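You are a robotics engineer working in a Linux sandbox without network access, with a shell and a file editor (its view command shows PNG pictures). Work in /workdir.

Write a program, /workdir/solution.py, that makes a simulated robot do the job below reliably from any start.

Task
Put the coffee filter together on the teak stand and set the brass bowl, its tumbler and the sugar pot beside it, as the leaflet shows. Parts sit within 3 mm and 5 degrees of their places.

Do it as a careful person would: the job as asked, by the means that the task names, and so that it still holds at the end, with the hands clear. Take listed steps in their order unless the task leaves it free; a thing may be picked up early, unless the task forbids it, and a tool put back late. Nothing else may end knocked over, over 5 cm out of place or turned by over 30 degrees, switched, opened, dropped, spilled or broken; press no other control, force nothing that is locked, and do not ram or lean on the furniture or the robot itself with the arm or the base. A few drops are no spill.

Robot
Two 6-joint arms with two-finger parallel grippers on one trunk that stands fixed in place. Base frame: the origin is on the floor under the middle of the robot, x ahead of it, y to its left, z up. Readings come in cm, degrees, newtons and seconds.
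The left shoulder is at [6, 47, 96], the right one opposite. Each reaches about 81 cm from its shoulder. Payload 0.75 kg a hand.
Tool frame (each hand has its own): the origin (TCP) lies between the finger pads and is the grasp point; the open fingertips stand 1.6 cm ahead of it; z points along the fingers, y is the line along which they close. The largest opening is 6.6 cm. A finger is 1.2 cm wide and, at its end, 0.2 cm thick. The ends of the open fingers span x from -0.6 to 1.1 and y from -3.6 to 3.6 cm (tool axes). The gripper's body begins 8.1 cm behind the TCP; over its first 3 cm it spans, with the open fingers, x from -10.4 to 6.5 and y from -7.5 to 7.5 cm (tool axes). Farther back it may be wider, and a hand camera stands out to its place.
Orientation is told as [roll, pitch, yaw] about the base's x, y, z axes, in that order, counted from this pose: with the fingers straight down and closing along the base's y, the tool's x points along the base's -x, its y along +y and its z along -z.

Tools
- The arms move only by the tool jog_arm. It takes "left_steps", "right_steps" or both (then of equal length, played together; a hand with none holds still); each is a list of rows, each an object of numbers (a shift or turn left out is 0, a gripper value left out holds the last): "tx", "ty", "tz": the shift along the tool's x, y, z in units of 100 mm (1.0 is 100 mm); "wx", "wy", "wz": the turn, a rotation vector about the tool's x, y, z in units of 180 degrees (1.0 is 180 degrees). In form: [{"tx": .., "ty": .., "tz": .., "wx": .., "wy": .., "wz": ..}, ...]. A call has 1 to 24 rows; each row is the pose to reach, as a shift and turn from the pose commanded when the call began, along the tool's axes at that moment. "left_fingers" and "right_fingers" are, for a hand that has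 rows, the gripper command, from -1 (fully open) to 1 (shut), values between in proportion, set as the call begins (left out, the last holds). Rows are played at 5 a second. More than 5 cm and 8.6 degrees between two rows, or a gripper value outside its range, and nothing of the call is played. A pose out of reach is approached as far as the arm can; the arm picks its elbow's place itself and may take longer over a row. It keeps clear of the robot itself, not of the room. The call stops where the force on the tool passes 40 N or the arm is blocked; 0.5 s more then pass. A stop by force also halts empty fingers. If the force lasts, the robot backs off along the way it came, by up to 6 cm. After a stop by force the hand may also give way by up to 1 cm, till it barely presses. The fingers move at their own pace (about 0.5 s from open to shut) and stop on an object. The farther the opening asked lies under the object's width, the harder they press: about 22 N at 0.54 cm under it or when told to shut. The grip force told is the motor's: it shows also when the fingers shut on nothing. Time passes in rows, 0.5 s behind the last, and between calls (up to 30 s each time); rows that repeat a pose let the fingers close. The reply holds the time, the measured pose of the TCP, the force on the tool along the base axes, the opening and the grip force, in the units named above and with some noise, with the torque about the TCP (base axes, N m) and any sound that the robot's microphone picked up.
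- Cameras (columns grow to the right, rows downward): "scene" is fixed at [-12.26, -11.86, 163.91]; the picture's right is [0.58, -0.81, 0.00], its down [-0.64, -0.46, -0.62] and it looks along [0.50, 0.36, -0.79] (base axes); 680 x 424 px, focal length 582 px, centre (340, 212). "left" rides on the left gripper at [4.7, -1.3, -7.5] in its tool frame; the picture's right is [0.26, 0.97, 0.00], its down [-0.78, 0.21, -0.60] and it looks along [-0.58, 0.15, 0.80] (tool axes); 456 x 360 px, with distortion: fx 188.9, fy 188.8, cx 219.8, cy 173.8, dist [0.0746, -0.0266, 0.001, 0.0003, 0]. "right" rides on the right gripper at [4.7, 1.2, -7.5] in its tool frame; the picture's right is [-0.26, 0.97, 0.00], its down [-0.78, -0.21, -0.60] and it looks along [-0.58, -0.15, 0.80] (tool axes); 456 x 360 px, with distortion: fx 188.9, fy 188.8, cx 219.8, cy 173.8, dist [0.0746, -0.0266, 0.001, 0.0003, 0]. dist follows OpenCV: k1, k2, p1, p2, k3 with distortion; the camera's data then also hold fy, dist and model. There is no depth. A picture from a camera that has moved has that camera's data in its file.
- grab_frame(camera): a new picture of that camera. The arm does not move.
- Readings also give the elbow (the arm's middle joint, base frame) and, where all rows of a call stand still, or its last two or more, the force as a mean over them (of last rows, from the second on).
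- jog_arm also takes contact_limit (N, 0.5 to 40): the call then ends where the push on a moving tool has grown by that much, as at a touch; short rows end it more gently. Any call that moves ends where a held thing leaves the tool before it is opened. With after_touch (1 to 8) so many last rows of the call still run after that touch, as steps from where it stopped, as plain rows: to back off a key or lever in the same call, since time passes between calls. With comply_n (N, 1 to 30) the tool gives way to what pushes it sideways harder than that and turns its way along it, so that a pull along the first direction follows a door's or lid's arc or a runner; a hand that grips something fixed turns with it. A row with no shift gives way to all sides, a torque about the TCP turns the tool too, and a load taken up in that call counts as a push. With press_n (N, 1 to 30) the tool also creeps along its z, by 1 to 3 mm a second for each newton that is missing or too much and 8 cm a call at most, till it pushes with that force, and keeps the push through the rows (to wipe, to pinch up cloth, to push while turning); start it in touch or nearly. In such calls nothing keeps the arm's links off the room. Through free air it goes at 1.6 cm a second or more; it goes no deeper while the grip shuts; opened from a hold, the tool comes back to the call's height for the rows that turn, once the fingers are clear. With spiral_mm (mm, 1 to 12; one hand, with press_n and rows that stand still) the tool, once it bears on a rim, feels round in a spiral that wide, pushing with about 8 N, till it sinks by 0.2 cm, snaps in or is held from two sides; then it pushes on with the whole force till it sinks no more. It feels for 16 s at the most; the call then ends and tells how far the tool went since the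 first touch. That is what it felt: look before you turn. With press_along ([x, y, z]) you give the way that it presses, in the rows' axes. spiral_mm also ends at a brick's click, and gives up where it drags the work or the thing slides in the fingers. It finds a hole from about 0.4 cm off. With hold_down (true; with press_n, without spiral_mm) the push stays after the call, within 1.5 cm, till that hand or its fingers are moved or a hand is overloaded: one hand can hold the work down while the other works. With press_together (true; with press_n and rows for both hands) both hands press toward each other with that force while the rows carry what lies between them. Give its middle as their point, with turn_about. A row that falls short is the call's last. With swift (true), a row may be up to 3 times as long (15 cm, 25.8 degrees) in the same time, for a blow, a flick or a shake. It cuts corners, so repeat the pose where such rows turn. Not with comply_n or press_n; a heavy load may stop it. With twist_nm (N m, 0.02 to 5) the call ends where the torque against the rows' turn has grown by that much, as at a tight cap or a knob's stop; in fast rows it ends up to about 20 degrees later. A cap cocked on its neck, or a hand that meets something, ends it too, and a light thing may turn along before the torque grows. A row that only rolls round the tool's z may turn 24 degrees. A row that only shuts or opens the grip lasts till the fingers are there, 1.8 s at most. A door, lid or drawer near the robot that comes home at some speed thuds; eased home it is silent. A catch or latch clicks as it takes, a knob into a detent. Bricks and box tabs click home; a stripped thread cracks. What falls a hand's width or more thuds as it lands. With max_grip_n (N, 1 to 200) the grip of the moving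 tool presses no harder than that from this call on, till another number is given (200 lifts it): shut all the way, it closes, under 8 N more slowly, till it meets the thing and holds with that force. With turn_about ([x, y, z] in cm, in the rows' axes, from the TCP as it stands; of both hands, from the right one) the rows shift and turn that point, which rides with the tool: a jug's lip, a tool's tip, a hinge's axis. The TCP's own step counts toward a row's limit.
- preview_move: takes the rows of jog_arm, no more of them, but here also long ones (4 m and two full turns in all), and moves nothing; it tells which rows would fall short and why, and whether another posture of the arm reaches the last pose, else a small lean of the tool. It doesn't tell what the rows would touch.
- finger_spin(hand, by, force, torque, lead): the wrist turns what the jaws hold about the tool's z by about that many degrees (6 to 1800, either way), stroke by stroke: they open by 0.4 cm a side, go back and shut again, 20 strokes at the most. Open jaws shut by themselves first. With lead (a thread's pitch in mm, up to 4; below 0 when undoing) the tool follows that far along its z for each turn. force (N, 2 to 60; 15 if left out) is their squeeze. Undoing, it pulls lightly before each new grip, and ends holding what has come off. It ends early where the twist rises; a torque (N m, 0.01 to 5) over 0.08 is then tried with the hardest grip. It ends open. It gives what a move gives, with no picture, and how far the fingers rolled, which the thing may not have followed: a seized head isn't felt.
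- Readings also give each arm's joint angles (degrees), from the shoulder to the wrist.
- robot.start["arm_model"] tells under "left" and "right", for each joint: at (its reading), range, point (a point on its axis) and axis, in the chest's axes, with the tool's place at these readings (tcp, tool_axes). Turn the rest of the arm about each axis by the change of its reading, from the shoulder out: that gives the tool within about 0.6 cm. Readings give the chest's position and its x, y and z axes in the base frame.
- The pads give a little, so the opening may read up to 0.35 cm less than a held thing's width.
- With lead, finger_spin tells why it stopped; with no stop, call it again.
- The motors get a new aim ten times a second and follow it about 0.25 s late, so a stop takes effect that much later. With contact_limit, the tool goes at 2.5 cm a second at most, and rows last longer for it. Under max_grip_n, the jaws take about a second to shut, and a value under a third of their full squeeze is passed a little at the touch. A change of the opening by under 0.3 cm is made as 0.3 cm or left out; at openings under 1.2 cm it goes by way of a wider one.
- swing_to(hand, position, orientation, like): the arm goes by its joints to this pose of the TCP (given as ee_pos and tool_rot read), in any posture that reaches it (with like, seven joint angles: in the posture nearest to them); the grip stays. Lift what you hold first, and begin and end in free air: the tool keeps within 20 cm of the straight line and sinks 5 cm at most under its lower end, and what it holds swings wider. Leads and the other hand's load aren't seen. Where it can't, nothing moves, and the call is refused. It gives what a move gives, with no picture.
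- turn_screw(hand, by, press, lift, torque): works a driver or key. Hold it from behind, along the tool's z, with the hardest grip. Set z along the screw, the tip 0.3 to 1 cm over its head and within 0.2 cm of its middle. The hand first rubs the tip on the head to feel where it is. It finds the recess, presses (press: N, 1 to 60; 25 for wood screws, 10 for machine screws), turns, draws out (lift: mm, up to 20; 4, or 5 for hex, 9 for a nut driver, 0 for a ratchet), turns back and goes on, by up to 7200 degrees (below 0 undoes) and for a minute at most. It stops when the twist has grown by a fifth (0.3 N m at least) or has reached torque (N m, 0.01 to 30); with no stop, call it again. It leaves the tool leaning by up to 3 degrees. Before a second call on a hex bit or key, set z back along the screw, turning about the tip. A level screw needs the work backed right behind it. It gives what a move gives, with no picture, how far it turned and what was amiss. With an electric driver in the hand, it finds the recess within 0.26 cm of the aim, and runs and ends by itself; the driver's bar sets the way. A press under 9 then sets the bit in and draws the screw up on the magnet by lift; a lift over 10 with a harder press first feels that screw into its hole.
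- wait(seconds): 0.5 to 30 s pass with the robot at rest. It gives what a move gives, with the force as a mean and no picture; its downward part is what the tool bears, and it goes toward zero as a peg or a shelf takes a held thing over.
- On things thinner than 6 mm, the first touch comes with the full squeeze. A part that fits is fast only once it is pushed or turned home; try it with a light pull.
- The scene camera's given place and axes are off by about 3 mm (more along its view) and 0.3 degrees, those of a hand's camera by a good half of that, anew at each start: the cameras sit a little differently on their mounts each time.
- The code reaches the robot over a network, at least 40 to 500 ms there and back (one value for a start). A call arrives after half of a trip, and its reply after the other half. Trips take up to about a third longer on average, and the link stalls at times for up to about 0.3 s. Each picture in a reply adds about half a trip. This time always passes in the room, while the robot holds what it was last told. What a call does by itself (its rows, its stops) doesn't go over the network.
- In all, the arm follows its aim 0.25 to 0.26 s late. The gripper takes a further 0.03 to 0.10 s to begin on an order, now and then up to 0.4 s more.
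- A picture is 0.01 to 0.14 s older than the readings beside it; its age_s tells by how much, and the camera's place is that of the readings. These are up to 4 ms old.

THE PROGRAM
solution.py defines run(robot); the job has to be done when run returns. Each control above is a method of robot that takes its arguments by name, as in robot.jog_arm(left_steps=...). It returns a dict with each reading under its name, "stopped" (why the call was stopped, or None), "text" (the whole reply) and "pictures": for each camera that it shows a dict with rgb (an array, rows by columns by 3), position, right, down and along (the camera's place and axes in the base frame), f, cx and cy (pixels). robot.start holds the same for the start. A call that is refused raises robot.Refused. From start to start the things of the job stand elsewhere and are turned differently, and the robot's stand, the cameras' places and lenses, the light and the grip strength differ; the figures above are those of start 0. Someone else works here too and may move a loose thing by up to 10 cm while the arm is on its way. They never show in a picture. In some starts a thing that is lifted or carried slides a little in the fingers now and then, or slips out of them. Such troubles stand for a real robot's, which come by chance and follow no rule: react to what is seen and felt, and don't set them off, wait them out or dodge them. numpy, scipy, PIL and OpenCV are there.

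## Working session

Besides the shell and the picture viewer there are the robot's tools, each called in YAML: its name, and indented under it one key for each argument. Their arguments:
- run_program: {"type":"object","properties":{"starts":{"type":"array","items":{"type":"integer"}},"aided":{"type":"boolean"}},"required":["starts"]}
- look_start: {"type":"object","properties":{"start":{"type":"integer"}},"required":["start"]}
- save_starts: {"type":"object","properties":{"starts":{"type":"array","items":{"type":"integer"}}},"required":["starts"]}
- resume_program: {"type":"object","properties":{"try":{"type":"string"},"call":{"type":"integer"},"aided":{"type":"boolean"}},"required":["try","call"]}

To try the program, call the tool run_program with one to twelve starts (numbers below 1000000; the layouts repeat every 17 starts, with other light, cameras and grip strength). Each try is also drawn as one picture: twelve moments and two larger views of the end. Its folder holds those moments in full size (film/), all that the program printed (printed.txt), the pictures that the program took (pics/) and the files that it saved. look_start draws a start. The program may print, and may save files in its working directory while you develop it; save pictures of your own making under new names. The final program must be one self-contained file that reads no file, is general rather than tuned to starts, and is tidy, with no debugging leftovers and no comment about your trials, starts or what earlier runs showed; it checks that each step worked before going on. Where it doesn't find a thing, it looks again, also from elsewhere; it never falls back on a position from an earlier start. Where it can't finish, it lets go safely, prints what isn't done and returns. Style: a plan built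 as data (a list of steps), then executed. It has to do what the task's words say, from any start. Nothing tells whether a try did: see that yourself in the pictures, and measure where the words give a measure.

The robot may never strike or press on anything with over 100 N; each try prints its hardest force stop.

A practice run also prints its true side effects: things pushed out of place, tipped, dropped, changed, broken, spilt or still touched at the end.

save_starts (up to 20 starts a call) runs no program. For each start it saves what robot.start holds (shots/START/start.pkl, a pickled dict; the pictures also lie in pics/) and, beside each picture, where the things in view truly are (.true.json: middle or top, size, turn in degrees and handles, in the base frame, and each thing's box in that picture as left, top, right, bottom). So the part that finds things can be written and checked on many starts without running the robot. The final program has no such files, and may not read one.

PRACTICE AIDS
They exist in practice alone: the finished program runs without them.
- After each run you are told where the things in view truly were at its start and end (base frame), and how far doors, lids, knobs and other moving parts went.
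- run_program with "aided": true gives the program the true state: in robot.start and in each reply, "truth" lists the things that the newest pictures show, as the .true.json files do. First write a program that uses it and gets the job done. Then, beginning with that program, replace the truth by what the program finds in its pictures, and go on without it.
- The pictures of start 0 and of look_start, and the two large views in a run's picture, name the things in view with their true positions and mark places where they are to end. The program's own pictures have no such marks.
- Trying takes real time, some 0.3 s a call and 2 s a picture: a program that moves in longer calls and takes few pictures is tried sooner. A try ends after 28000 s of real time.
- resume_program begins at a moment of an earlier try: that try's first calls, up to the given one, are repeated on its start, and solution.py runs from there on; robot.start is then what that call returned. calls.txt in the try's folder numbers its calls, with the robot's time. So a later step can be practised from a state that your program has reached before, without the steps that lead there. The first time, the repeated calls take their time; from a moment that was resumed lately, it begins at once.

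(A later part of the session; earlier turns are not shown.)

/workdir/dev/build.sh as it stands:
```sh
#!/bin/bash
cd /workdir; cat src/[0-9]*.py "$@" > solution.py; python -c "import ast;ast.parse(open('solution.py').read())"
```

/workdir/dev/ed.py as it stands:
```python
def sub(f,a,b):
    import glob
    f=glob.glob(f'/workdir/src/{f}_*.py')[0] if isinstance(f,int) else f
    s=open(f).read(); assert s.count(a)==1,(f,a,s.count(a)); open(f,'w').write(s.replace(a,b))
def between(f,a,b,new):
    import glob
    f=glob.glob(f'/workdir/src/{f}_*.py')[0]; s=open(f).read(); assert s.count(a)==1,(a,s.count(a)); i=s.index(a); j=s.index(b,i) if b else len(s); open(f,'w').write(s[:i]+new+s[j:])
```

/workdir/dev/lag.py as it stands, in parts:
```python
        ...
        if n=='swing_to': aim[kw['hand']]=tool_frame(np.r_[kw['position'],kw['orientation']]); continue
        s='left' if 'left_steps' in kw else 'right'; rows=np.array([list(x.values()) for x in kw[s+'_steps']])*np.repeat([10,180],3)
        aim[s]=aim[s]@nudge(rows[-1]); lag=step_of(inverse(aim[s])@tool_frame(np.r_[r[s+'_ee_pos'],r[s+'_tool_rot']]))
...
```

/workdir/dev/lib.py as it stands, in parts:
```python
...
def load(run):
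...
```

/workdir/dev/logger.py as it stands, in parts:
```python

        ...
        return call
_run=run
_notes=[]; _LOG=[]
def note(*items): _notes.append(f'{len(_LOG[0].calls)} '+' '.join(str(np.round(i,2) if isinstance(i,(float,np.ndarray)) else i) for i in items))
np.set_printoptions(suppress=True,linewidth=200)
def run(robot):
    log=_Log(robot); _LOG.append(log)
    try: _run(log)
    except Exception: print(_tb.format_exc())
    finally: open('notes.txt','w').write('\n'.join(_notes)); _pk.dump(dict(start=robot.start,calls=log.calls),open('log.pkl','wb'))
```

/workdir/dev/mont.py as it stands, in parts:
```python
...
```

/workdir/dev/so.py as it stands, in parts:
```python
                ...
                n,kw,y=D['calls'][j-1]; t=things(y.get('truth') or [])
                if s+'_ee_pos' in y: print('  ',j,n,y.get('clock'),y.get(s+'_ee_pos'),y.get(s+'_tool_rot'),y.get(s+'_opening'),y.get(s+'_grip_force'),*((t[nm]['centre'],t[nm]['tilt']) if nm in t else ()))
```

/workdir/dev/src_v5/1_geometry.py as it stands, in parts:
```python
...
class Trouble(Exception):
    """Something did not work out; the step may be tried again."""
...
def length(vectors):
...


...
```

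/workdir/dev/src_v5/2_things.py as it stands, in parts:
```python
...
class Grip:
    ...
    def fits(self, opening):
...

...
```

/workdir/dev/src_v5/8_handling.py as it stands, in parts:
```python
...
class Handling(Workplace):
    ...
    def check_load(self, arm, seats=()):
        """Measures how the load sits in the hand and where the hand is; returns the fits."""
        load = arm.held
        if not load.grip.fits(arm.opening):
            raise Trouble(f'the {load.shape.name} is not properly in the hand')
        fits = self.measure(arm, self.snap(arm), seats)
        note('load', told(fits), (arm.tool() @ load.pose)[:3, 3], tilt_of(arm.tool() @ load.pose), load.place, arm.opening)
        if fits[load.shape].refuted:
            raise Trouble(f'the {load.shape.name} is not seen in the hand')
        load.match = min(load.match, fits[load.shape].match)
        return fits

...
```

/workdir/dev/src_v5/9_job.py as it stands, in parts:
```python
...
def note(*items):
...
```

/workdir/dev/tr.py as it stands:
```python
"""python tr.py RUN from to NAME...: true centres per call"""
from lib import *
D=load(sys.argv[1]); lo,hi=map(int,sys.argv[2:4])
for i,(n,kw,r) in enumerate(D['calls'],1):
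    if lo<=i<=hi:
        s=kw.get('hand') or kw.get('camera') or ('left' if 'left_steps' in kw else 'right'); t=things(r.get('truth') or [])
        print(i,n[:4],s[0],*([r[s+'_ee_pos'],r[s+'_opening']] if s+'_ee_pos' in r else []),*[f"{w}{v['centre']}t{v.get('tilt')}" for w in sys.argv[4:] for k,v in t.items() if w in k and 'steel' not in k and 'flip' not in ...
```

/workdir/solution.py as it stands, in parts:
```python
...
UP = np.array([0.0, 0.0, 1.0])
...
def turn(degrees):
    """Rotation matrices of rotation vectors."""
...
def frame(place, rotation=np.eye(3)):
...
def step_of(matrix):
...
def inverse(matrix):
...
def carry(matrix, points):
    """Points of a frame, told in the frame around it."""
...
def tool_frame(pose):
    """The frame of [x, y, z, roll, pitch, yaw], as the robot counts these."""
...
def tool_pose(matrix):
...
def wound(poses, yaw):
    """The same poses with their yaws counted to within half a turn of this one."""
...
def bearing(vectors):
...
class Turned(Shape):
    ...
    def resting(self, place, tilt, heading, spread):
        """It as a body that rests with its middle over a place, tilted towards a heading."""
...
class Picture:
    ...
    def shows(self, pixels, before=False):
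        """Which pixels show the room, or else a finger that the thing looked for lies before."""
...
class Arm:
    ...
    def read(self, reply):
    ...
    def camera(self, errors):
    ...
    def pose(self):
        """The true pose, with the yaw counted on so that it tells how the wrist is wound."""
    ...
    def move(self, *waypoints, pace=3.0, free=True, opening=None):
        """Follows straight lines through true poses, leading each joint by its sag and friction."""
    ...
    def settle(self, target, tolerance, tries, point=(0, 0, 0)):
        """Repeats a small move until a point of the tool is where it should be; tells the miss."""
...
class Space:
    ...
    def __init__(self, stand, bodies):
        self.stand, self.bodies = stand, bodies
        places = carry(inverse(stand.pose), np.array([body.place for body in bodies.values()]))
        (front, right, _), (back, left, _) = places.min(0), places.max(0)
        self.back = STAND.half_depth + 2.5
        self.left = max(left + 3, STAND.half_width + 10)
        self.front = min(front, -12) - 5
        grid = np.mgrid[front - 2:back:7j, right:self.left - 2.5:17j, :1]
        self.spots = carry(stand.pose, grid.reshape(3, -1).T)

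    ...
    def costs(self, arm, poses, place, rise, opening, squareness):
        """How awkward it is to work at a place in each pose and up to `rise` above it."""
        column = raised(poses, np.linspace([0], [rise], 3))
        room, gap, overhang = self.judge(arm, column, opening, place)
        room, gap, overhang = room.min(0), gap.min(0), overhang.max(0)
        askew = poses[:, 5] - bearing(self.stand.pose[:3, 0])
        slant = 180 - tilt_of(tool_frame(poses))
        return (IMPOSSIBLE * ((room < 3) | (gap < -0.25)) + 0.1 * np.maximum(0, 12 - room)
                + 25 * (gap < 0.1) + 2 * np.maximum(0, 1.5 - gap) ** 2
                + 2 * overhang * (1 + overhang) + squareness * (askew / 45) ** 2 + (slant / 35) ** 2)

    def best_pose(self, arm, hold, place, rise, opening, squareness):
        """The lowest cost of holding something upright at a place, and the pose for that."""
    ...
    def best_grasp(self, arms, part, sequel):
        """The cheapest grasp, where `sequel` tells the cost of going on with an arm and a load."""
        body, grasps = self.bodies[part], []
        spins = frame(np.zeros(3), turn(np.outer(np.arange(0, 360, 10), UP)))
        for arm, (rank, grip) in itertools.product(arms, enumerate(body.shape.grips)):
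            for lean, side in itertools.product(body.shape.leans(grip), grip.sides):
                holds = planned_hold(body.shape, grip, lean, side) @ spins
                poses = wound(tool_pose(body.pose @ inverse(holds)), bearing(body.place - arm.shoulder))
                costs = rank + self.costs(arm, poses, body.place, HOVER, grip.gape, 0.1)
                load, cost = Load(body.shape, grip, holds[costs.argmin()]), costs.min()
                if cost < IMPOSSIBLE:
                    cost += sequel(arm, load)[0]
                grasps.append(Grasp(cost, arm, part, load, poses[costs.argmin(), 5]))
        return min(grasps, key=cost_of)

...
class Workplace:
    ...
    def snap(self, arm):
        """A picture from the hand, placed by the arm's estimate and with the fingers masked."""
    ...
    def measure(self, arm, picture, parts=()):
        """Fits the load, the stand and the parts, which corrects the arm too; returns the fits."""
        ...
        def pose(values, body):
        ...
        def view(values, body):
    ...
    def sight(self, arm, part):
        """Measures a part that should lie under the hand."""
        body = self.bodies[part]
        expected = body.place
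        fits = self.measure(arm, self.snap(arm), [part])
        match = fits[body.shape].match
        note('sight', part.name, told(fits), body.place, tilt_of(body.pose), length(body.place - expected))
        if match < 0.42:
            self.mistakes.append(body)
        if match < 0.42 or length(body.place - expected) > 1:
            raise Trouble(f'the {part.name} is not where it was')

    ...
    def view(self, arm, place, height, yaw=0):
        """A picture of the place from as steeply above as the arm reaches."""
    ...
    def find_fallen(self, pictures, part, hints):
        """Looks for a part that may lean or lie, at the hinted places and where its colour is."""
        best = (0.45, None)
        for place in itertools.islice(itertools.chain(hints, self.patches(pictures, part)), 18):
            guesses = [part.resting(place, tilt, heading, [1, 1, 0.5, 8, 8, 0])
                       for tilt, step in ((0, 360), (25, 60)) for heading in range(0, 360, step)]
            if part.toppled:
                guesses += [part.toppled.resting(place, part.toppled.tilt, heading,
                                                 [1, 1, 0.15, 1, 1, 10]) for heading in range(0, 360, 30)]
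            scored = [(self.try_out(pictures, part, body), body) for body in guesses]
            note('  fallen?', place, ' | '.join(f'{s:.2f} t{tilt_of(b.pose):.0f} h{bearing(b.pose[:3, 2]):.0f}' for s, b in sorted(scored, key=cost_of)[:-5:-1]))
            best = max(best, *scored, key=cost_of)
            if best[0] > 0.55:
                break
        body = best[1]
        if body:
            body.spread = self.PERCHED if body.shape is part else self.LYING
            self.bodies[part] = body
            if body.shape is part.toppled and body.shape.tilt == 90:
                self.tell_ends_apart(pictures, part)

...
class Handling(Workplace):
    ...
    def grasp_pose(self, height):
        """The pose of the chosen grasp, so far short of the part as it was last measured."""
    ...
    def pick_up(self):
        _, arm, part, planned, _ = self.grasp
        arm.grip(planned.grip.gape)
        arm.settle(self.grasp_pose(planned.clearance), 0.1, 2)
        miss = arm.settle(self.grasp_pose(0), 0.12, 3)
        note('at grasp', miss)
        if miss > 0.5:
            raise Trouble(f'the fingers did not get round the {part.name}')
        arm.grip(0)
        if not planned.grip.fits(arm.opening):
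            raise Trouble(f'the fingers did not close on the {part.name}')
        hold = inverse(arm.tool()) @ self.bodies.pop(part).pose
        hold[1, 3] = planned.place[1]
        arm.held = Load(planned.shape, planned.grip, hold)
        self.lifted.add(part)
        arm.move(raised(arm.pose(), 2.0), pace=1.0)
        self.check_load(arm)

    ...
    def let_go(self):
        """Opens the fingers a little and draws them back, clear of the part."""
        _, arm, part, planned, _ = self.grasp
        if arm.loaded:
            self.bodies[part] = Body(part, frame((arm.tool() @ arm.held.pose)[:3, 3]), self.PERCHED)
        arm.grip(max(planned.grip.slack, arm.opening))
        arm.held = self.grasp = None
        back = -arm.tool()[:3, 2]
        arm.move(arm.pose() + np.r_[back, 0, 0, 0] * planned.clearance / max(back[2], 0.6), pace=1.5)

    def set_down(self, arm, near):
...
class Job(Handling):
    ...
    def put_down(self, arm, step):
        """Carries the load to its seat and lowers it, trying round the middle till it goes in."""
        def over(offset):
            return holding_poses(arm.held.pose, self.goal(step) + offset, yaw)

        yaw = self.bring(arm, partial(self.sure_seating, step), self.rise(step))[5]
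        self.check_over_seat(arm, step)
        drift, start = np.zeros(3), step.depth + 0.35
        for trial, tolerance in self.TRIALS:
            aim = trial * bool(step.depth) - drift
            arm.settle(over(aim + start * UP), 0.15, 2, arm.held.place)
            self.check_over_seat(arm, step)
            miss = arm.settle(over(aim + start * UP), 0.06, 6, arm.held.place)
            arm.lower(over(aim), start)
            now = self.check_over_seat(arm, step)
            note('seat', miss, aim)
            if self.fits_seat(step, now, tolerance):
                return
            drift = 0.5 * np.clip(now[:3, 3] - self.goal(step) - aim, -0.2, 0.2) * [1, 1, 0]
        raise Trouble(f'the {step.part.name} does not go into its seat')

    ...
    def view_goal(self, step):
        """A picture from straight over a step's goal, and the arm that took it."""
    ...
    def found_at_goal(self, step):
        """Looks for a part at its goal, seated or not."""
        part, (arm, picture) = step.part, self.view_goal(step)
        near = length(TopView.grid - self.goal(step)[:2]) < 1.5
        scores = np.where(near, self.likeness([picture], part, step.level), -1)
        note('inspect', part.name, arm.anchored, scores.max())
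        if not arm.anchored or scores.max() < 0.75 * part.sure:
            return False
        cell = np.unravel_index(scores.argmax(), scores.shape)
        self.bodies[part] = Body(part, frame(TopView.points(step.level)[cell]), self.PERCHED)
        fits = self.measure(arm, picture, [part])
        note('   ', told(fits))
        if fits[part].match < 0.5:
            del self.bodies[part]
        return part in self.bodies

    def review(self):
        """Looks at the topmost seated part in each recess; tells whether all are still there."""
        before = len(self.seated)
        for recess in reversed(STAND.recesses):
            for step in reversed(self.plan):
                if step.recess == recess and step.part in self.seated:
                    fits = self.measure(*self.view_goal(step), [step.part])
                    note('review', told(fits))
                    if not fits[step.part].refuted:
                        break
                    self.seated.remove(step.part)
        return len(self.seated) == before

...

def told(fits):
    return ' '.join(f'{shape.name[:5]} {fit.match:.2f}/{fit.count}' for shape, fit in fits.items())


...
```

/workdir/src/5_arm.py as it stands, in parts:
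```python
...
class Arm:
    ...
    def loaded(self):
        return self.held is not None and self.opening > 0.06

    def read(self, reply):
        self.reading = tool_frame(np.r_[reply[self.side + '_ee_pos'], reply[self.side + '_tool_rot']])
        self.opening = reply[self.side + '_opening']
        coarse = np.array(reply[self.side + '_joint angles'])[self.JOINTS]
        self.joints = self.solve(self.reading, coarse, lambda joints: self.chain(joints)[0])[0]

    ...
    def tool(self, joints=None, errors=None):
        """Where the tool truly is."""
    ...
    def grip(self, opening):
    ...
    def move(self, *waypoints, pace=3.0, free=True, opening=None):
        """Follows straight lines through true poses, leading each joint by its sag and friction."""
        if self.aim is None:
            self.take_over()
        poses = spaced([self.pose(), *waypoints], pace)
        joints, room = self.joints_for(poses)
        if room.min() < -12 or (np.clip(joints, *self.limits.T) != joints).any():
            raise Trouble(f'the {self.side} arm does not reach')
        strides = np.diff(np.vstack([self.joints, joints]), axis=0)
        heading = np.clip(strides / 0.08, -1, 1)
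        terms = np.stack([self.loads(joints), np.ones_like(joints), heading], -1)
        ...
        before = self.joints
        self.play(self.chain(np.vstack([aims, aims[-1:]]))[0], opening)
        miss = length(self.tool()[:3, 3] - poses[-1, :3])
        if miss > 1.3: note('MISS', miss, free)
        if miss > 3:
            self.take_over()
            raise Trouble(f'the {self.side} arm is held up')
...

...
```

View /workdir/pics/crop.png

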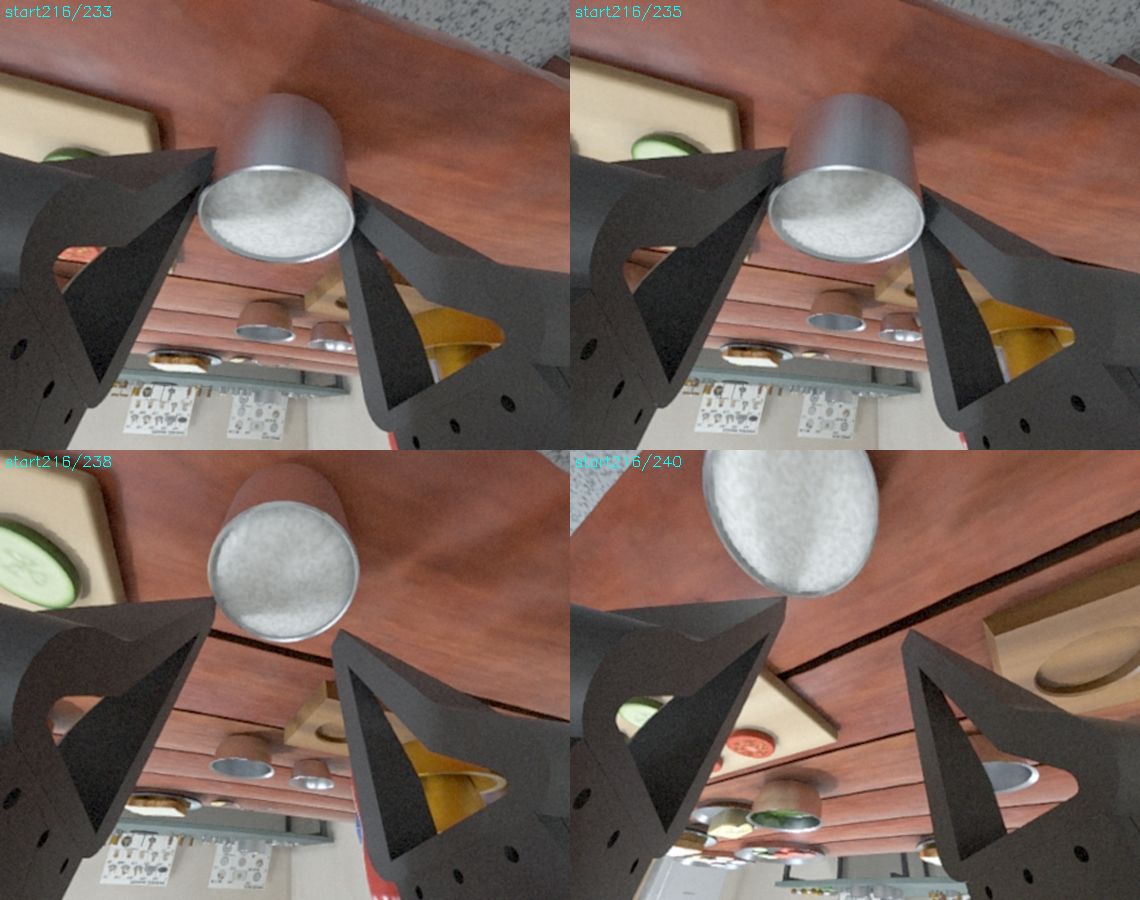

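```bash
cd /workdir/dev; export OMP_NUM_THREADS=1 OPENBLAS_NUM_THREADS=1; python - <<'EOF'
from lib import *
D=load('028_start216')
for i in (234,236,237):
    n,kw,r=D['calls'][i-1]; print(i,r['text'][:900].replace('\n',' | '),'\n')
print(np.array([list(x.values()) for x in D['calls'][235][1]['left_steps']])*np.repeat([10,180],3))
n=0
for d in sorted(glob.glob('/workdir/runs/0[12]*')):
    try: D=load(d)
    except Exception: continue
    for i,(nm,kw,r) in enumerate(D['calls'],1):
        if r.get('stopped'):
            s='left' if 'left_steps' in kw else 'right'; print(d[-13:],i,s,r[s+'_ee_pos'],r[s+'_opening'],r[s+'_grip_force'],r['stopped'][:90])
EOF
```

```text
234 clock: 353.5 | left_ee_pos: [35.68, -4.91, 81.94] | left_tool_rot: [-1.8, -11.6, 1.0] | left_contact_force: [-0.6, 0.8, -6.5] | left_wrist_torque: [-0.04, -0.13, 0.11] | left_opening: 5.1 | left_grip_force: 26.9 | left_joint angles: [63.4, 55.6, 0.0, 46.9, -10.1, 71.0, 67.0] | left_elbow: [18.59, 21.8, 107.99] | right_ee_pos: [24.16, -42.81, 110.12] | right_tool_rot: [-1.7, 1.2, -1.6] | right_contact_force: [-0.2, -0.5, 0.2] | right_wrist_torque: [0.0, -0.01, 0.03] | right_opening: 6.59 | right_grip_force: 0.1 | right_joint angles: [14.4, -30.9, 0.0, 110.8, -1.3, 101.9, 15.6] | right_elbow: [-3.98, -49.57, 124.8] | left joints allow a turn about the tool's z of: [240.0, -100.0] | chest position: [0.02, 0.0, 95.99] | chest axes: [[1.0, 0.0, 0.0], [0.0, 1.0, 0.0], [0.0, 0.0, 1.0]] 

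236 clock: 355.9 | left_ee_pos: [38.04, -2.95, 82.23] | left_tool_rot: [-2.0, -11.8, 4.1] | left_contact_force: [-9.3, 16.9, 1.6] | left_wrist_torque: [-0.02, -0.1, 0.06] | left_opening: 5.24 | left_grip_force: 0.1 | left_joint angles: [60.6, 53.9, 0.0, 49.8, -10.4, 69.7, 67.4] | left_elbow: [19.61, 22.81, 108.9] | right_ee_pos: [24.16, -42.81, 110.12] | right_tool_rot: [-1.7, 1.2, -1.6] | right_contact_force: [0.2, 0.7, -0.4] | right_wrist_torque: [-0.03, -0.01, 0.02] | right_opening: 6.59 | right_grip_force: 0.1 | right_joint angles: [14.4, -30.9, 0.0, 110.8, -1.3, 101.9, 15.6] | right_elbow: [-3.98, -49.57, 124.8] | left joints allow a turn about the tool's z of: [240.0, -100.0] | chest position: [0.02, 0.0, 95.99] | chest axes: [[1.0, 0.0, 0.0], [0.0, 1.0, 0.0], [0.0, 0.0, 1.0]] | stops so far: 1, the hardest at 40 N | stopped in row 6 (left hand): the force on the tool passed its limit at 40 N (the readings are from after the s 

237 clock: 356.8 | left_ee_pos: [37.9, -2.82, 81.68] | left_tool_rot: [-1.8, -11.5, 3.9] | left_contact_force: [0.2, 0.2, 3.4] | left_wrist_torque: [0.01, -0.08, 0.0] | left_opening: 5.24 | left_grip_force: 0.4 | left_joint angles: [60.6, 54.0, 0.0, 50.7, -10.2, 69.0, 67.4] | left_elbow: [19.61, 22.81, 108.81] | right_ee_pos: [24.16, -42.81, 110.12] | right_tool_rot: [-1.7, 1.2, -1.6] | right_contact_force: [-0.1, 0.4, -0.3] | right_wrist_torque: [-0.02, 0.01, 0.0] | right_opening: 6.59 | right_grip_force: 0.1 | right_joint angles: [14.4, -30.9, 0.0, 110.8, -1.3, 101.9, 15.6] | right_elbow: [-3.98, -49.57, 124.8] | chest position: [0.02, 0.0, 95.99] | chest axes: [[1.0, 0.0, 0.0], [0.0, 1.0, 0.0], [0.0, 0.0, 1.0]] | stops so far: 1, the hardest at 40 N 

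[[-0.44  0.67  0.4  -0.56  0.06 -1.09]
 [-1.2   1.34  0.55 -0.85 -0.12 -2.03]
 [-1.56  1.67  0.63 -0.96 -0.13 -2.52]
 [-2.32  2.34  0.78 -1.24 -0.29 -3.46]
 [-2.59  2.6   0.84 -1.32 -0.28 -3.81]
 [-2.59  2.6   0.84 -1.32 -0.28 -3.81]]
ns/011_start6 78 left [32.33, 11.6, 91.81] 0.0 23.6 stopped in row 6 (left hand): the held thing left the tool; the commanded pose is now the 
s/015_start11 200 right [54.72, -7.59, 83.55] 0.0 24.3 stopped in row 9 (right hand): the held thing left the tool; the commanded pose is now the
/016_start109 136 right [45.12, -20.5, 85.36] 0.18 24.1 stopped in row 13 (right hand): the force on the tool passed its limit at 40 N (the readin
/016_start109 139 right [44.94, -20.44, 85.35] 0.18 24.2 stopped in row 12 (right hand): the force on the tool passed its limit at 40 N (the readin
/016_start109 141 right [44.74, -20.31, 85.35] 0.18 24.0 stopped in row 6 (right hand): the force on the tool passed its limit at 40 N (the reading
/016_start109 144 right [44.93, -20.25, 85.34] 0.18 24.4 stopped in row 12 (right hand): the force on the tool passed its limit at 40 N (the readin
/016_start109 147 right [44.98, -20.45, 85.35] 0.18 24.3 stopped in row 11 (right hand): the force on the tool passed its limit at 44 N (the readin
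/016_start109 150 right [44.89, -20.48, 85.36] 0.18 24.5 stopped in row 12 (right hand): the force on the tool passed its limit at 40 N (the readin
/016_start111 87 left [31.06, 32.33, 91.05] 0.0 24.3 stopped in row 8 (left hand): the held thing left the tool; the commanded pose is now the 
s/019_start11 146 right [53.36, -20.57, 86.04] 0.0 25.6 stopped in row 4 (right hand): the held thing left the tool; the commanded pose is now the
ns/020_start1 30 left [50.3, 35.34, 86.45] 0.0 20.2 stopped in row 5 (left hand): the held thing left the tool; the commanded pose is now the 
s/020_start11 30 left [55.1, 15.62, 87.1] 0.0 24.0 stopped in row 14 (left hand): the held thing left the tool; the commanded pose is now the
ns/020_start2 64 left [50.11, 40.39, 104.15] 6.59 0.1 stopped in row 21 (left hand): the force on the tool passed its limit at 49 N (the reading
ns/020_start2 66 left [48.6, 42.02, 96.68] 6.59 0.0 stopped in row 17 (left hand): the force on the tool passed its limit at 40 N (the reading
ns/020_start4 31 left [44.7, 22.06, 85.6] 0.0 24.9 stopped in row 5 (left hand): the held thing left the tool; the commanded pose is now the 
ns/020_start4 115 left [29.96, 13.36, 95.61] 0.0 25.1 stopped in row 8 (left hand): the held thing left the tool; the commanded pose is now the 
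ns/020_start9 62 left [44.64, 26.89, 86.02] 0.0 20.7 stopped in row 6 (left hand): the held thing left the tool; the commanded pose is now the 
ns/022_start3 100 left [36.85, 26.16, 94.72] 0.0 25.7 stopped in row 8 (left hand): the held thing left the tool; the commanded pose is now the 
ns/022_start6 97 left [32.41, 11.32, 96.25] 0.0 23.4 stopped in row 11 (left hand): the held thing left the tool; the commanded pose is now the
/023_start206 65 left [38.57, 36.36, 90.05] 0.0 25.2 stopped in row 6 (left hand): the held thing left the tool; the commanded pose is now the 
/028_start216 236 left [38.04, -2.95, 82.23] 5.24 0.1 stopped in row 6 (left hand): the force on the tool passed its limit at 40 N (the readings
```

```bash
cd /workdir/dev; export OMP_NUM_THREADS=1 OPENBLAS_NUM_THREADS=1; python - <<'EOF'
from lib import *
for d in sorted(glob.glob('/workdir/runs/02[38]*')):
    D=load(d); shut={}; v=[]
    for i,(nm,kw,r) in enumerate(D['calls'],1):
        for s in ('left','right'):
            if s+'_fingers' in kw: shut[s]=kw[s+'_fingers']>.99
            if shut.get(s) and s+'_opening' in r and r[s+'_opening']>.06: v.append((r[s+'_grip_force'],i,r[s+'_opening']))
    v.sort(); print(d[-8:],v[:3],v[len(v)//2][0])
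EOF
```

```text
start200 [(28.5, 46, 5.71), (28.5, 122, 1.22), (28.5, 159, 1.64)] 29.0
start201 [(23.4, 255, 0.46), (23.5, 58, 5.72), (23.5, 110, 5.72)] 24.0
start202 [(32.4, 134, 1.62), (32.4, 268, 5.08), (32.5, 234, 0.54)] 33.0
start203 [(32.0, 45, 5.61), (32.3, 267, 5.08), (32.4, 33, 5.61)] 33.0
start204 [(28.9, 74, 5.69), (29.1, 150, 1.64), (29.1, 256, 5.1)] 30.0
start205 [(22.2, 110, 1.22), (22.4, 30, 5.68), (22.4, 149, 1.65)] 23.0
start206 [(32.1, 47, 5.68), (32.1, 269, 0.44), (32.3, 40, 5.68)] 33.0
start207 [(22.3, 119, 1.26), (22.3, 144, 1.67), (22.4, 147, 1.67)] 23.0
start208 [(32.2, 218, 0.43), (32.4, 55, 5.64), (32.4, 76, 5.64)] 32.9
start209 [(32.3, 182, 0.51), (32.4, 42, 5.67), (32.4, 44, 5.67)] 33.0
start210 [(32.2, 89, 1.22), (32.3, 26, 5.69), (32.4, 102, 1.22)] 33.0
start211 [(20.9, 73, 5.7), (21.4, 84, 5.7), (21.4, 113, 1.25)] 22.0
start212 [(28.4, 63, 5.7), (28.4, 171, 0.46), (28.5, 28, 5.7)] 29.0
start213 [(32.3, 77, 5.63), (32.3, 108, 1.21), (32.4, 203, 0.61)] 33.1
start214 [(32.3, 83, 5.7), (32.4, 75, 5.7), (32.4, 87, 5.7)] 33.0
start215 [(25.4, 36, 5.61), (25.5, 34, 5.61), (25.5, 39, 5.61)] 27.0
start216 [(0.0, 239, 5.24), (0.1, 236, 5.24), (0.1, 241, 5.24)] 27.0
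start217 [(29.3, 176, 0.51), (29.4, 198, 0.46), (29.4, 234, 5.07)] 30.1
start218 [(32.0, 121, 1.22), (32.2, 212, 0.44), (32.2, 219, 0.44)] 33.0
start219 [(32.3, 30, 5.65), (32.3, 106, 1.24), (32.4, 46, 5.65)] 32.9
start220 [(32.5, 175, 0.59), (32.5, 269, 5.06), (32.6, 79, 5.69)] 33.1
start221 [(32.5, 191, 0.57), (32.5, 212, 0.44), (32.5, 216, 0.44)] 33.0
```

```bash
cd /workdir/dev; export OMP_NUM_THREADS=1 OPENBLAS_NUM_THREADS=1; python - <<'EOF'
from ed import *
sub(5,'''        return self.held is not None and self.opening > 0.06
''','''        return self.held is not None and self.opening > 0.06 and self.squeeze > 5
''')
sub(5,'''        self.opening = reply[self.side + '_opening']
''','''        self.opening, self.squeeze = reply[self.side + '_opening'], reply[self.side + '_grip_force']
''')
sub(5,'''        miss = length(self.tool()[:3, 3] - poses[-1, :3])
        if miss > 1.3: note('MISS', miss, free)
        if miss > 3:
''','''        if length(self.tool()[:3, 3] - poses[-1, :3]) > 3:
''')
sub(8,'''        if not load.grip.fits(arm.opening):
            raise Trouble(f'the {load.shape.name} is not properly''','''        if not (arm.loaded and load.grip.fits(arm.opening)):
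            raise Trouble(f'the {load.shape.name} is not properly''')
EOF
for r in 011_start6 016_start111 020_start4 022_start3 022_start6; do echo == $r; cut -c1-110 ../runs/$r/printed.txt | grep -i "setback\|DROP\|done\|All parts" | head -14; done; for a in "011_start6 76 80" "016_start111 85 90" "020_start4 113 118" "022_start3 98 104" "022_start6 95 101"; do python tr.py $a plunger lid | cut -c1-170; echo; done
```

```text
== 011_start6
== 016_start111
Setback: the lower pot is not seen in the hand
Setback: the left arm was stopped: stopped in row 8 (left hand): the held thing left the tool; the commanded p
Setback: the upper pot is not to be seen
Setback: the upper pot is not to be seen
Setback: the upper pot is not to be seen
Setback: the upper pot is not to be seen
Setback: the upper pot is not to be seen
Not done: upper pot, plunger, lid, brass bowl, brass tumbler, sugar pot
== 020_start4
Setback: the left arm was stopped: stopped in row 5 (left hand): the held thing left the tool; the commanded p
Setback: the left arm was stopped: stopped in row 8 (left hand): the held thing left the tool; the commanded p
Setback: the plunger is not to be seen
Setback: the plunger is not to be seen
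Setback: the plunger is not to be seen
Not done: plunger, lid, brass bowl, brass tumbler, sugar pot
== 022_start3
DROP 35 lower pot [ 0.7 13.3  5.9] -> [ 0.9 13.3  5. ] 2
Setback: the left arm was stopped: stopped in row 8 (left hand): the held thing left the tool; the commanded p
DROP 176 lid [-9.1  2.4 17.6] -> [-9.1  2.4  1.3] 0
Setback: the lid has slipped out
DROP 248 brass bowl [ 1.2 -8.7  4.5] -> [ 1.2 -8.7  3.8] 0
Setback: the brass bowl has slipped out
All parts are in their places.
== 022_start6
Setback: the left arm was stopped: stopped in row 11 (left hand): the held thing left the tool; the commanded 
DROP 168 lid [-13.7  -2.3  17.4] -> [-13.7  -2.3   1.3] 0
Setback: the lid has slipped out
Setback: the brass tumbler does not sit right
Setback: the brass tumbler does not sit right
All parts are in their places.
76 jog_ l [32.39, 11.6, 82.35] 1.24 plunger[32.4, 11.2, 79.9]t0 lid[31.8, 1.2, 77.3]t0
77 grab l plunger[32.4, 11.2, 80.0]t0 lid[31.8, 1.2, 77.3]t0
78 jog_ l [32.33, 11.6, 91.81] 0.0 plunger[32.7, 11.2, 78.0]t0 lid[31.8, 1.2, 77.3]t0
79 swin l [32.29, 11.66, 91.48] 0.0 plunger[32.7, 11.2, 78.0]t0 lid[31.8, 1.2, 77.3]t0

85 jog_ l [30.73, 32.68, 83.75] 5.68 plunger[33.1, 21.7, 78.0]t0 lid[31.9, 11.7, 77.3]t0
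86 grab l plunger[33.1, 21.7, 78.0]t0 lid[31.9, 11.7, 77.3]t0
87 jog_ l [31.06, 32.33, 91.05] 0.0 plunger[33.1, 21.7, 78.0]t0 lid[31.9, 11.7, 77.3]t0
88 swin l [31.04, 32.3, 90.96] 0.0 plunger[33.1, 21.7, 78.0]t0 lid[31.9, 11.7, 77.3]t0
89 jog_ l [30.92, 32.37, 90.8] 6.58 plunger[33.1, 21.7, 78.0]t0 lid[31.9, 11.7, 77.3]t0
90 jog_ l [30.87, 32.39, 94.61] 6.58 plunger[33.1, 21.7, 78.0]t0 lid[31.9, 11.7, 77.3]t0

113 jog_ l [29.98, 13.52, 82.11] 1.23 plunger[29.8, 12.6, 79.9]t0 lid[33.2, 1.2, 77.3]t0
114 grab l plunger[29.8, 12.6, 79.9]t0 lid[33.2, 1.2, 77.3]t0
115 jog_ l [29.96, 13.36, 95.61] 0.0 plunger[30.1, 10.4, 77.4]t117 lid[33.2, 1.2, 77.3]t0
116 swin l [29.88, 13.38, 95.36] 0.0 plunger[30.1, 10.4, 77.4]t117 lid[33.2, 1.2, 77.3]t0
117 jog_ l [29.87, 13.41, 95.29] 2.31 plunger[30.1, 10.4, 77.4]t117 lid[33.2, 1.2, 77.3]t0
118 jog_ l [29.22, 13.47, 97.74] 2.31 plunger[30.1, 10.4, 77.4]t117 lid[33.2, 1.2, 77.3]t0

98 jog_ l [36.79, 26.03, 81.99] 1.23 plunger[36.8, 26.0, 79.9]t0 lid[39.0, 18.1, 77.3]t0
99 grab l plunger[36.8, 26.0, 79.9]t0 lid[39.0, 18.1, 77.3]t0
100 jog_ l [36.85, 26.16, 94.72] 0.0 plunger[34.7, 24.0, 78.0]t0 lid[39.0, 18.1, 77.3]t0
101 swin l [36.84, 26.16, 94.56] 0.0 plunger[34.7, 24.0, 78.0]t0 lid[39.0, 18.1, 77.3]t0
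102 jog_ l [36.73, 26.22, 94.42] 2.31 plunger[34.7, 24.0, 78.0]t0 lid[39.0, 18.1, 77.3]t0
103 jog_ l [36.15, 26.13, 96.98] 2.31 plunger[34.7, 24.0, 78.0]t0 lid[39.0, 18.1, 77.3]t0
104 jog_ l [52.85, 28.15, 101.72] 6.61 plunger[34.7, 24.0, 78.0]t0 lid[39.0, 18.1, 77.3]t0 lid[77.0, 37.3, 82.7]tNone

95 jog_ l [32.47, 11.45, 81.94] 1.22 plunger[32.5, 11.0, 79.9]t0 lid[31.8, 1.2, 77.3]t0
96 grab l plunger[32.5, 11.0, 79.9]t0 lid[31.8, 1.2, 77.3]t0
97 jog_ l [32.41, 11.32, 96.25] 0.0 plunger[31.5, 6.4, 78.0]t2 lid[31.8, 0.8, 77.3]t0
98 swin l [32.33, 11.4, 95.97] 0.0 plunger[31.4, 6.4, 78.0]t0 lid[31.8, 0.8, 77.3]t0
99 jog_ l [32.35, 11.4, 95.85] 2.3 plunger[31.4, 6.4, 78.0]t0 lid[31.8, 0.8, 77.3]t0
100 jog_ l [31.74, 11.31, 98.36] 2.3 plunger[31.4, 6.4, 78.0]t0 lid[31.8, 0.8, 77.3]t0
101 jog_ l [45.75, 13.24, 101.75] 6.56 plunger[31.4, 6.4, 78.0]t0 lid[31.8, 0.8, 77.3]t0 lid[72.0, 22.3, 82.7]tNone
```

```bash
cd /workdir/dev; export OMP_NUM_THREADS=1 OPENBLAS_NUM_THREADS=1; python - <<'EOF'
from ed import *
sub(7,'''        fits = self.measure(arm, self.snap(arm), [part])
        match = fits[body.shape].match
        note('sight', part.name, told(fits), body.place,''','''        match = self.measure(arm, self.snap(arm), [part])[body.shape].match
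        note('sight', part.name, match, body.place,''')
sub(8,'''        miss = arm.settle(self.grasp_pose(0), 0.12, 3)
        note('at grasp', miss)
        if miss > 0.5:
''','''        if arm.settle(self.grasp_pose(0), 0.12, 3) > 0.5:
''')
sub(9,'''            miss = arm.settle(over(aim + start * UP), 0.06, 6, arm.held.place)
''','''            arm.settle(over(aim + start * UP), 0.06, 6, arm.held.place)
''')
sub(9,"note('seat', miss, aim)","note('seat', aim)")
sub(9,'''        fits = self.measure(arm, picture, [part])
        note('   ', told(fits))
        if fits[part].match < 0.5:
''','''        if self.measure(arm, picture, [part])[part].match < 0.5:
''')
sub(9,'''                    fits = self.measure(*self.view_goal(step), [step.part])
                    note('review', told(fits))
                    if not fits[step.part].refuted:
''','''                    if not self.measure(*self.view_goal(step), [step.part])[step.part].refuted:
''')
between(9,"def told(fits):","def run(robot):","")
sub(6,'''        places = carry(inverse(stand.pose), np.array([body.place for body in bodies.values()]))
''','''        places = np.array([body.place for body in (stand, *bodies.values())])
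        places = carry(inverse(stand.pose), places)
''')
s=open('logger.py').read()
s=s.replace("_run=run\n","_run=run\ndef told(fits): return ' '.join(f'{shape.name[:5]} {fit.match:.2f}/{fit.count}' for shape, fit in fits.items())\n")
open('logger.py','w').write(s)
s=open('lib.py').read()
s=s.replace("PARTS=[","note=lambda *a:None; told=lambda f:''\nPARTS=[",1); open('lib.py','w').write(s)
EOF
cat > final.sh <<'EOF'
#!/bin/bash
cd /workdir; cat src/[0-9]*.py | grep -v "note(" > solution.py; python -c "import ast;ast.parse(open('solution.py').read())"
EOF
chmod +x final.sh; ./final.sh; cd ..; python -m pyflakes solution.py; python -m pycodestyle --max-line-length=100 solution.py 2>&1 | head; awk 'length>100{print FILENAME":"FNR": "$0}' solution.py; grep -n "^# ---" -B3 -A2 solution.py | head -70; wc solution.py
```

```text
python3.13: No module named pycodestyle
solution.py:589:         self.known = (picture.shows(self.pixels) & (seen[..., 2] > 0.5 * length(seen))).astype(np.float32)
solution.py:669:     """How much every place is the middle of a patch of a shape's colour, and how much is in view."""
solution.py:738:         self.reading = tool_frame(np.r_[reply[self.side + '_ee_pos'], reply[self.side + '_tool_rot']])
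solution.py:819:             misses = step_of(inverse(camera) @ self.camera(np.vstack([errors, errors + 1e-3 * np.eye(30)])))
solution.py:822:                 slopes @ self.covariance @ slopes.T + noise, slopes @ (errors - self.errors) - misses[0])
solution.py:1036:                 + 2 * overhang * (1 + overhang) + squareness * (askew / 45) ** 2 + (slant / 35) ** 2)
solution.py:1051:                 poses = wound(tool_pose(body.pose @ inverse(holds)), bearing(body.place - arm.shoulder))
solution.py:1353:                                                  [1, 1, 0.15, 1, 1, 10]) for heading in range(0, 360, 30)]
solution.py:1490:         arm.move(arm.pose() + np.r_[back, 0, 0, 0] * planned.clearance / max(back[2], 0.6), pace=1.5)
31-    """Something did not work out; the step may be tried again."""
32-
33-
34:# ---------------------------------------------------------------------------------- geometry
35-
36-def turn(degrees):
--
118-                 np.full(count + 1, z)]
119-
120-
121:# ------------------------------------------------------------------------------------ things
122-
123-class Shape:
--
385-        Step(SUGAR_POT, 'right', None, level=1.0, depth=0.8)]
386-
387-
388:# ------------------------------------------------------------------------------------ vision
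389-
390-class Picture:
--
697-            evidence -= outward * (facing - 0.2) * min(warm, 1 - dark / red)
698-    return evidence
699-
700:# --------------------------------------------------------------------------------------- arm
701-
702-class Arm:
--
934-            for pose in np.linspace(start, end, 2 + int(length((end - start)[:2]) / stride))[1:]]
935-
936-
937:# ---------------------------------------------------------------------------------- planning
938-
939-Grasp = namedtuple('Grasp', 'cost arm part load yaw')
--
1108-                options.append((fault + 0.01 * (height + inward), [*tops, goal]))
1109-        return min(options, key=cost_of)[1]
1110-
1111:# --------------------------------------------------------------------------------- workplace
1112-
1113-class Workplace:
--
1376-        if sum(foot_evidence(picture, part, body.pose) for picture in pictures) < 0:
1377-            body.pose = body.pose @ frame(part.height * UP, turn(np.array([180, 0, 0])))
1378-
1379:# ---------------------------------------------------------------------------------- handling
1380-
1381-class Handling(Workplace):
--
1514-            self.let_go()
1515-
1516-
1517:# --------------------------------------------------------------------------------------- job
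1518-
1519-class Job(Handling):
 1698  9751 84173 solution.py
python3.13: No module named pyflakes
```

```bash
cd /workdir/dev; export OMP_NUM_THREADS=1 OPENBLAS_NUM_THREADS=1; python - <<'EOF'
from ed import *
import glob
sub(4,'''        self.known = (picture.shows(self.pixels) & (seen[..., 2] > 0.5 * length(seen))).astype(np.float32)
''','''        ahead = seen[..., 2] > 0.5 * length(seen)
        self.known = (picture.shows(self.pixels) & ahead).astype(np.float32)
''')
sub(4,'''"""How much every place is the middle of a patch of a shape's colour, and how much is in view."""''','''"""How much every place is amid a patch of a shape's colour, and how much is in view."""''')
sub(5,'''        self.reading = tool_frame(np.r_[reply[self.side + '_ee_pos'], reply[self.side + '_tool_rot']])
        self.opening, self.squeeze = reply[self.side + '_opening'], reply[self.side + '_grip_force']
        coarse = np.array(reply[self.side + '_joint angles'])[self.JOINTS]
''','''        place, orientation, self.opening, self.squeeze, joints = (
            reply[f'{self.side}_{name}']
            for name in ('ee_pos', 'tool_rot', 'opening', 'grip_force', 'joint angles'))
        self.reading, coarse = tool_frame(np.r_[place, orientation]), np.array(joints)[self.JOINTS]
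''')
sub(5,'''            misses = step_of(inverse(camera) @ self.camera(np.vstack([errors, errors + 1e-3 * np.eye(30)])))
''','''            trials = np.vstack([errors, errors + 1e-3 * np.eye(30)])
            misses = step_of(inverse(camera) @ self.camera(trials))
''')
sub(5,'''                slopes @ self.covariance @ slopes.T + noise, slopes @ (errors - self.errors) - misses[0])
''','''                slopes @ self.covariance @ slopes.T + noise,
                slopes @ (errors - self.errors) - misses[0])
''')
sub(6,'''                + 25 * (gap < 0.1) + 2 * np.maximum(0, 1.5 - gap) ** 2
                + 2 * overhang * (1 + overhang) + squareness * (askew / 45) ** 2 + (slant / 35) ** 2)
''','''                + 25 * (gap < 0.1) + 2 * np.maximum(0, 1.5 - gap) ** 2
                + 2 * overhang * (1 + overhang)
                + squareness * (askew / 45) ** 2 + (slant / 35) ** 2)
''')
sub(6,'''        spins = frame(np.zeros(3), turn(np.outer(np.arange(0, 360, 10), UP)))
        for arm, (rank, grip) in itertools.product(arms, enumerate(body.shape.grips)):
''','''        spins = frame(np.zeros(3), turn(np.outer(np.arange(0, 360, 10), UP)))
        for arm, (rank, grip) in itertools.product(arms, enumerate(body.shape.grips)):
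            outward = bearing(body.place - arm.shoulder)
''')
sub(6,"wound(tool_pose(body.pose @ inverse(holds)), bearing(body.place - arm.shoulder))","wound(tool_pose(body.pose @ inverse(holds)), outward)")
sub(7,'''            if part.toppled:
                guesses += [part.toppled.resting(place, part.toppled.tilt, heading,
                                                 [1, 1, 0.15, 1, 1, 10]) for heading in range(0, 360, 30)]
''','''            guesses += [toppled.resting(place, toppled.tilt, heading, [1, 1, 0.15, 1, 1, 10])
                        for heading in range(0, 360, 30) if toppled]
''')
sub(7,"        best = (0.45, None)\n        for place in itertools.islice","        best, toppled = (0.45, None), part.toppled\n        for place in itertools.islice")
sub(7,"if body.shape is part.toppled and body.shape.tilt == 90:","if body.shape is toppled and toppled.tilt == 90:")
sub(8,'''        back = -arm.tool()[:3, 2]
        arm.move(arm.pose() + np.r_[back, 0, 0, 0] * planned.clearance / max(back[2], 0.6), pace=1.5)
''','''        back = np.r_[-arm.tool()[:3, 2], 0, 0, 0]
        arm.move(arm.pose() + back * planned.clearance / max(back[2], 0.6), pace=1.5)
''')
for f in sorted(glob.glob('/workdir/src/[0-8]*.py')):
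    s=open(f).read().rstrip('\n')+'\n\n\n'; open(f,'w').write(s)
EOF
./final.sh; cd ..; awk 'length>100{print FILENAME":"FNR": "$0}' solution.py; cat > dev/lint.py <<'EOF'
import ast,re,collections
s=open('/workdir/solution.py').read(); t=ast.parse(s)
words=collections.Counter(re.findall(r'\w+',s))
for n in ast.walk(t):
    if isinstance(n,(ast.FunctionDef,ast.ClassDef)) and words[n.name]<2: print('unused',n.name)
    if isinstance(n,ast.FunctionDef):
        st={x.id for x in ast.walk(n) if isinstance(x,ast.Name) and isinstance(x.ctx,ast.Store)}|{a.arg for a in n.args.args}
        ld={x.id for x in ast.walk(n) if isinstance(x,ast.Name) and isinstance(x.ctx,ast.Load)}
        if st-ld-{'_','self'}: print(n.name,st-ld-{'_','self'})
at=collections.defaultdict(set)
for n in ast.walk(t):
    if isinstance(n,ast.Attribute): at[type(n.ctx).__name__].add(n.attr)
    if isinstance(n,ast.Name): at['n'+type(n.ctx).__name__].add(n.id)
print('attrs never read',at['Store']-at['Load']); print('names never read',at['nStore']-at['nLoad']-at['Load'])
print('triple blank',len(re.findall(r'\n\n\n\n',s)),'trailing',len(re.findall(r' \n',s)))
EOF
python dev/lint.py; grep -n "#" solution.py | grep -v "# ---"
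```

```text
unused run
edges {'held', 'eye'}
hides {'margin', 'eye'}
edges {'held', 'eye'}
leans {'grip'}
edges {'held'}
edges {'held', 'eye'}
attrs never read set()
names never read {'_'}
triple blank 0 trailing 0
376:# Each step sets a part into a recess of the stand, or onto the `seat` that stands in that recess.
377:# Its foot ends `level` above the table and is guided for the last `depth` of the way down.
1123:    # Viewpoints as (arm, x and y from the stand's middle, height, yaw).
1127:    # Spreads of the pose: of the stand, which slides easily, and of parts.
1530:    # From the middle of a seat, where a part is tried until it goes in, and how near it must end.
```

```bash
cd /workdir/dev; ./build.sh dev/logger.py; rm -rf src_v6; cp -r ../src src_v6
```

```text
(no output)
```

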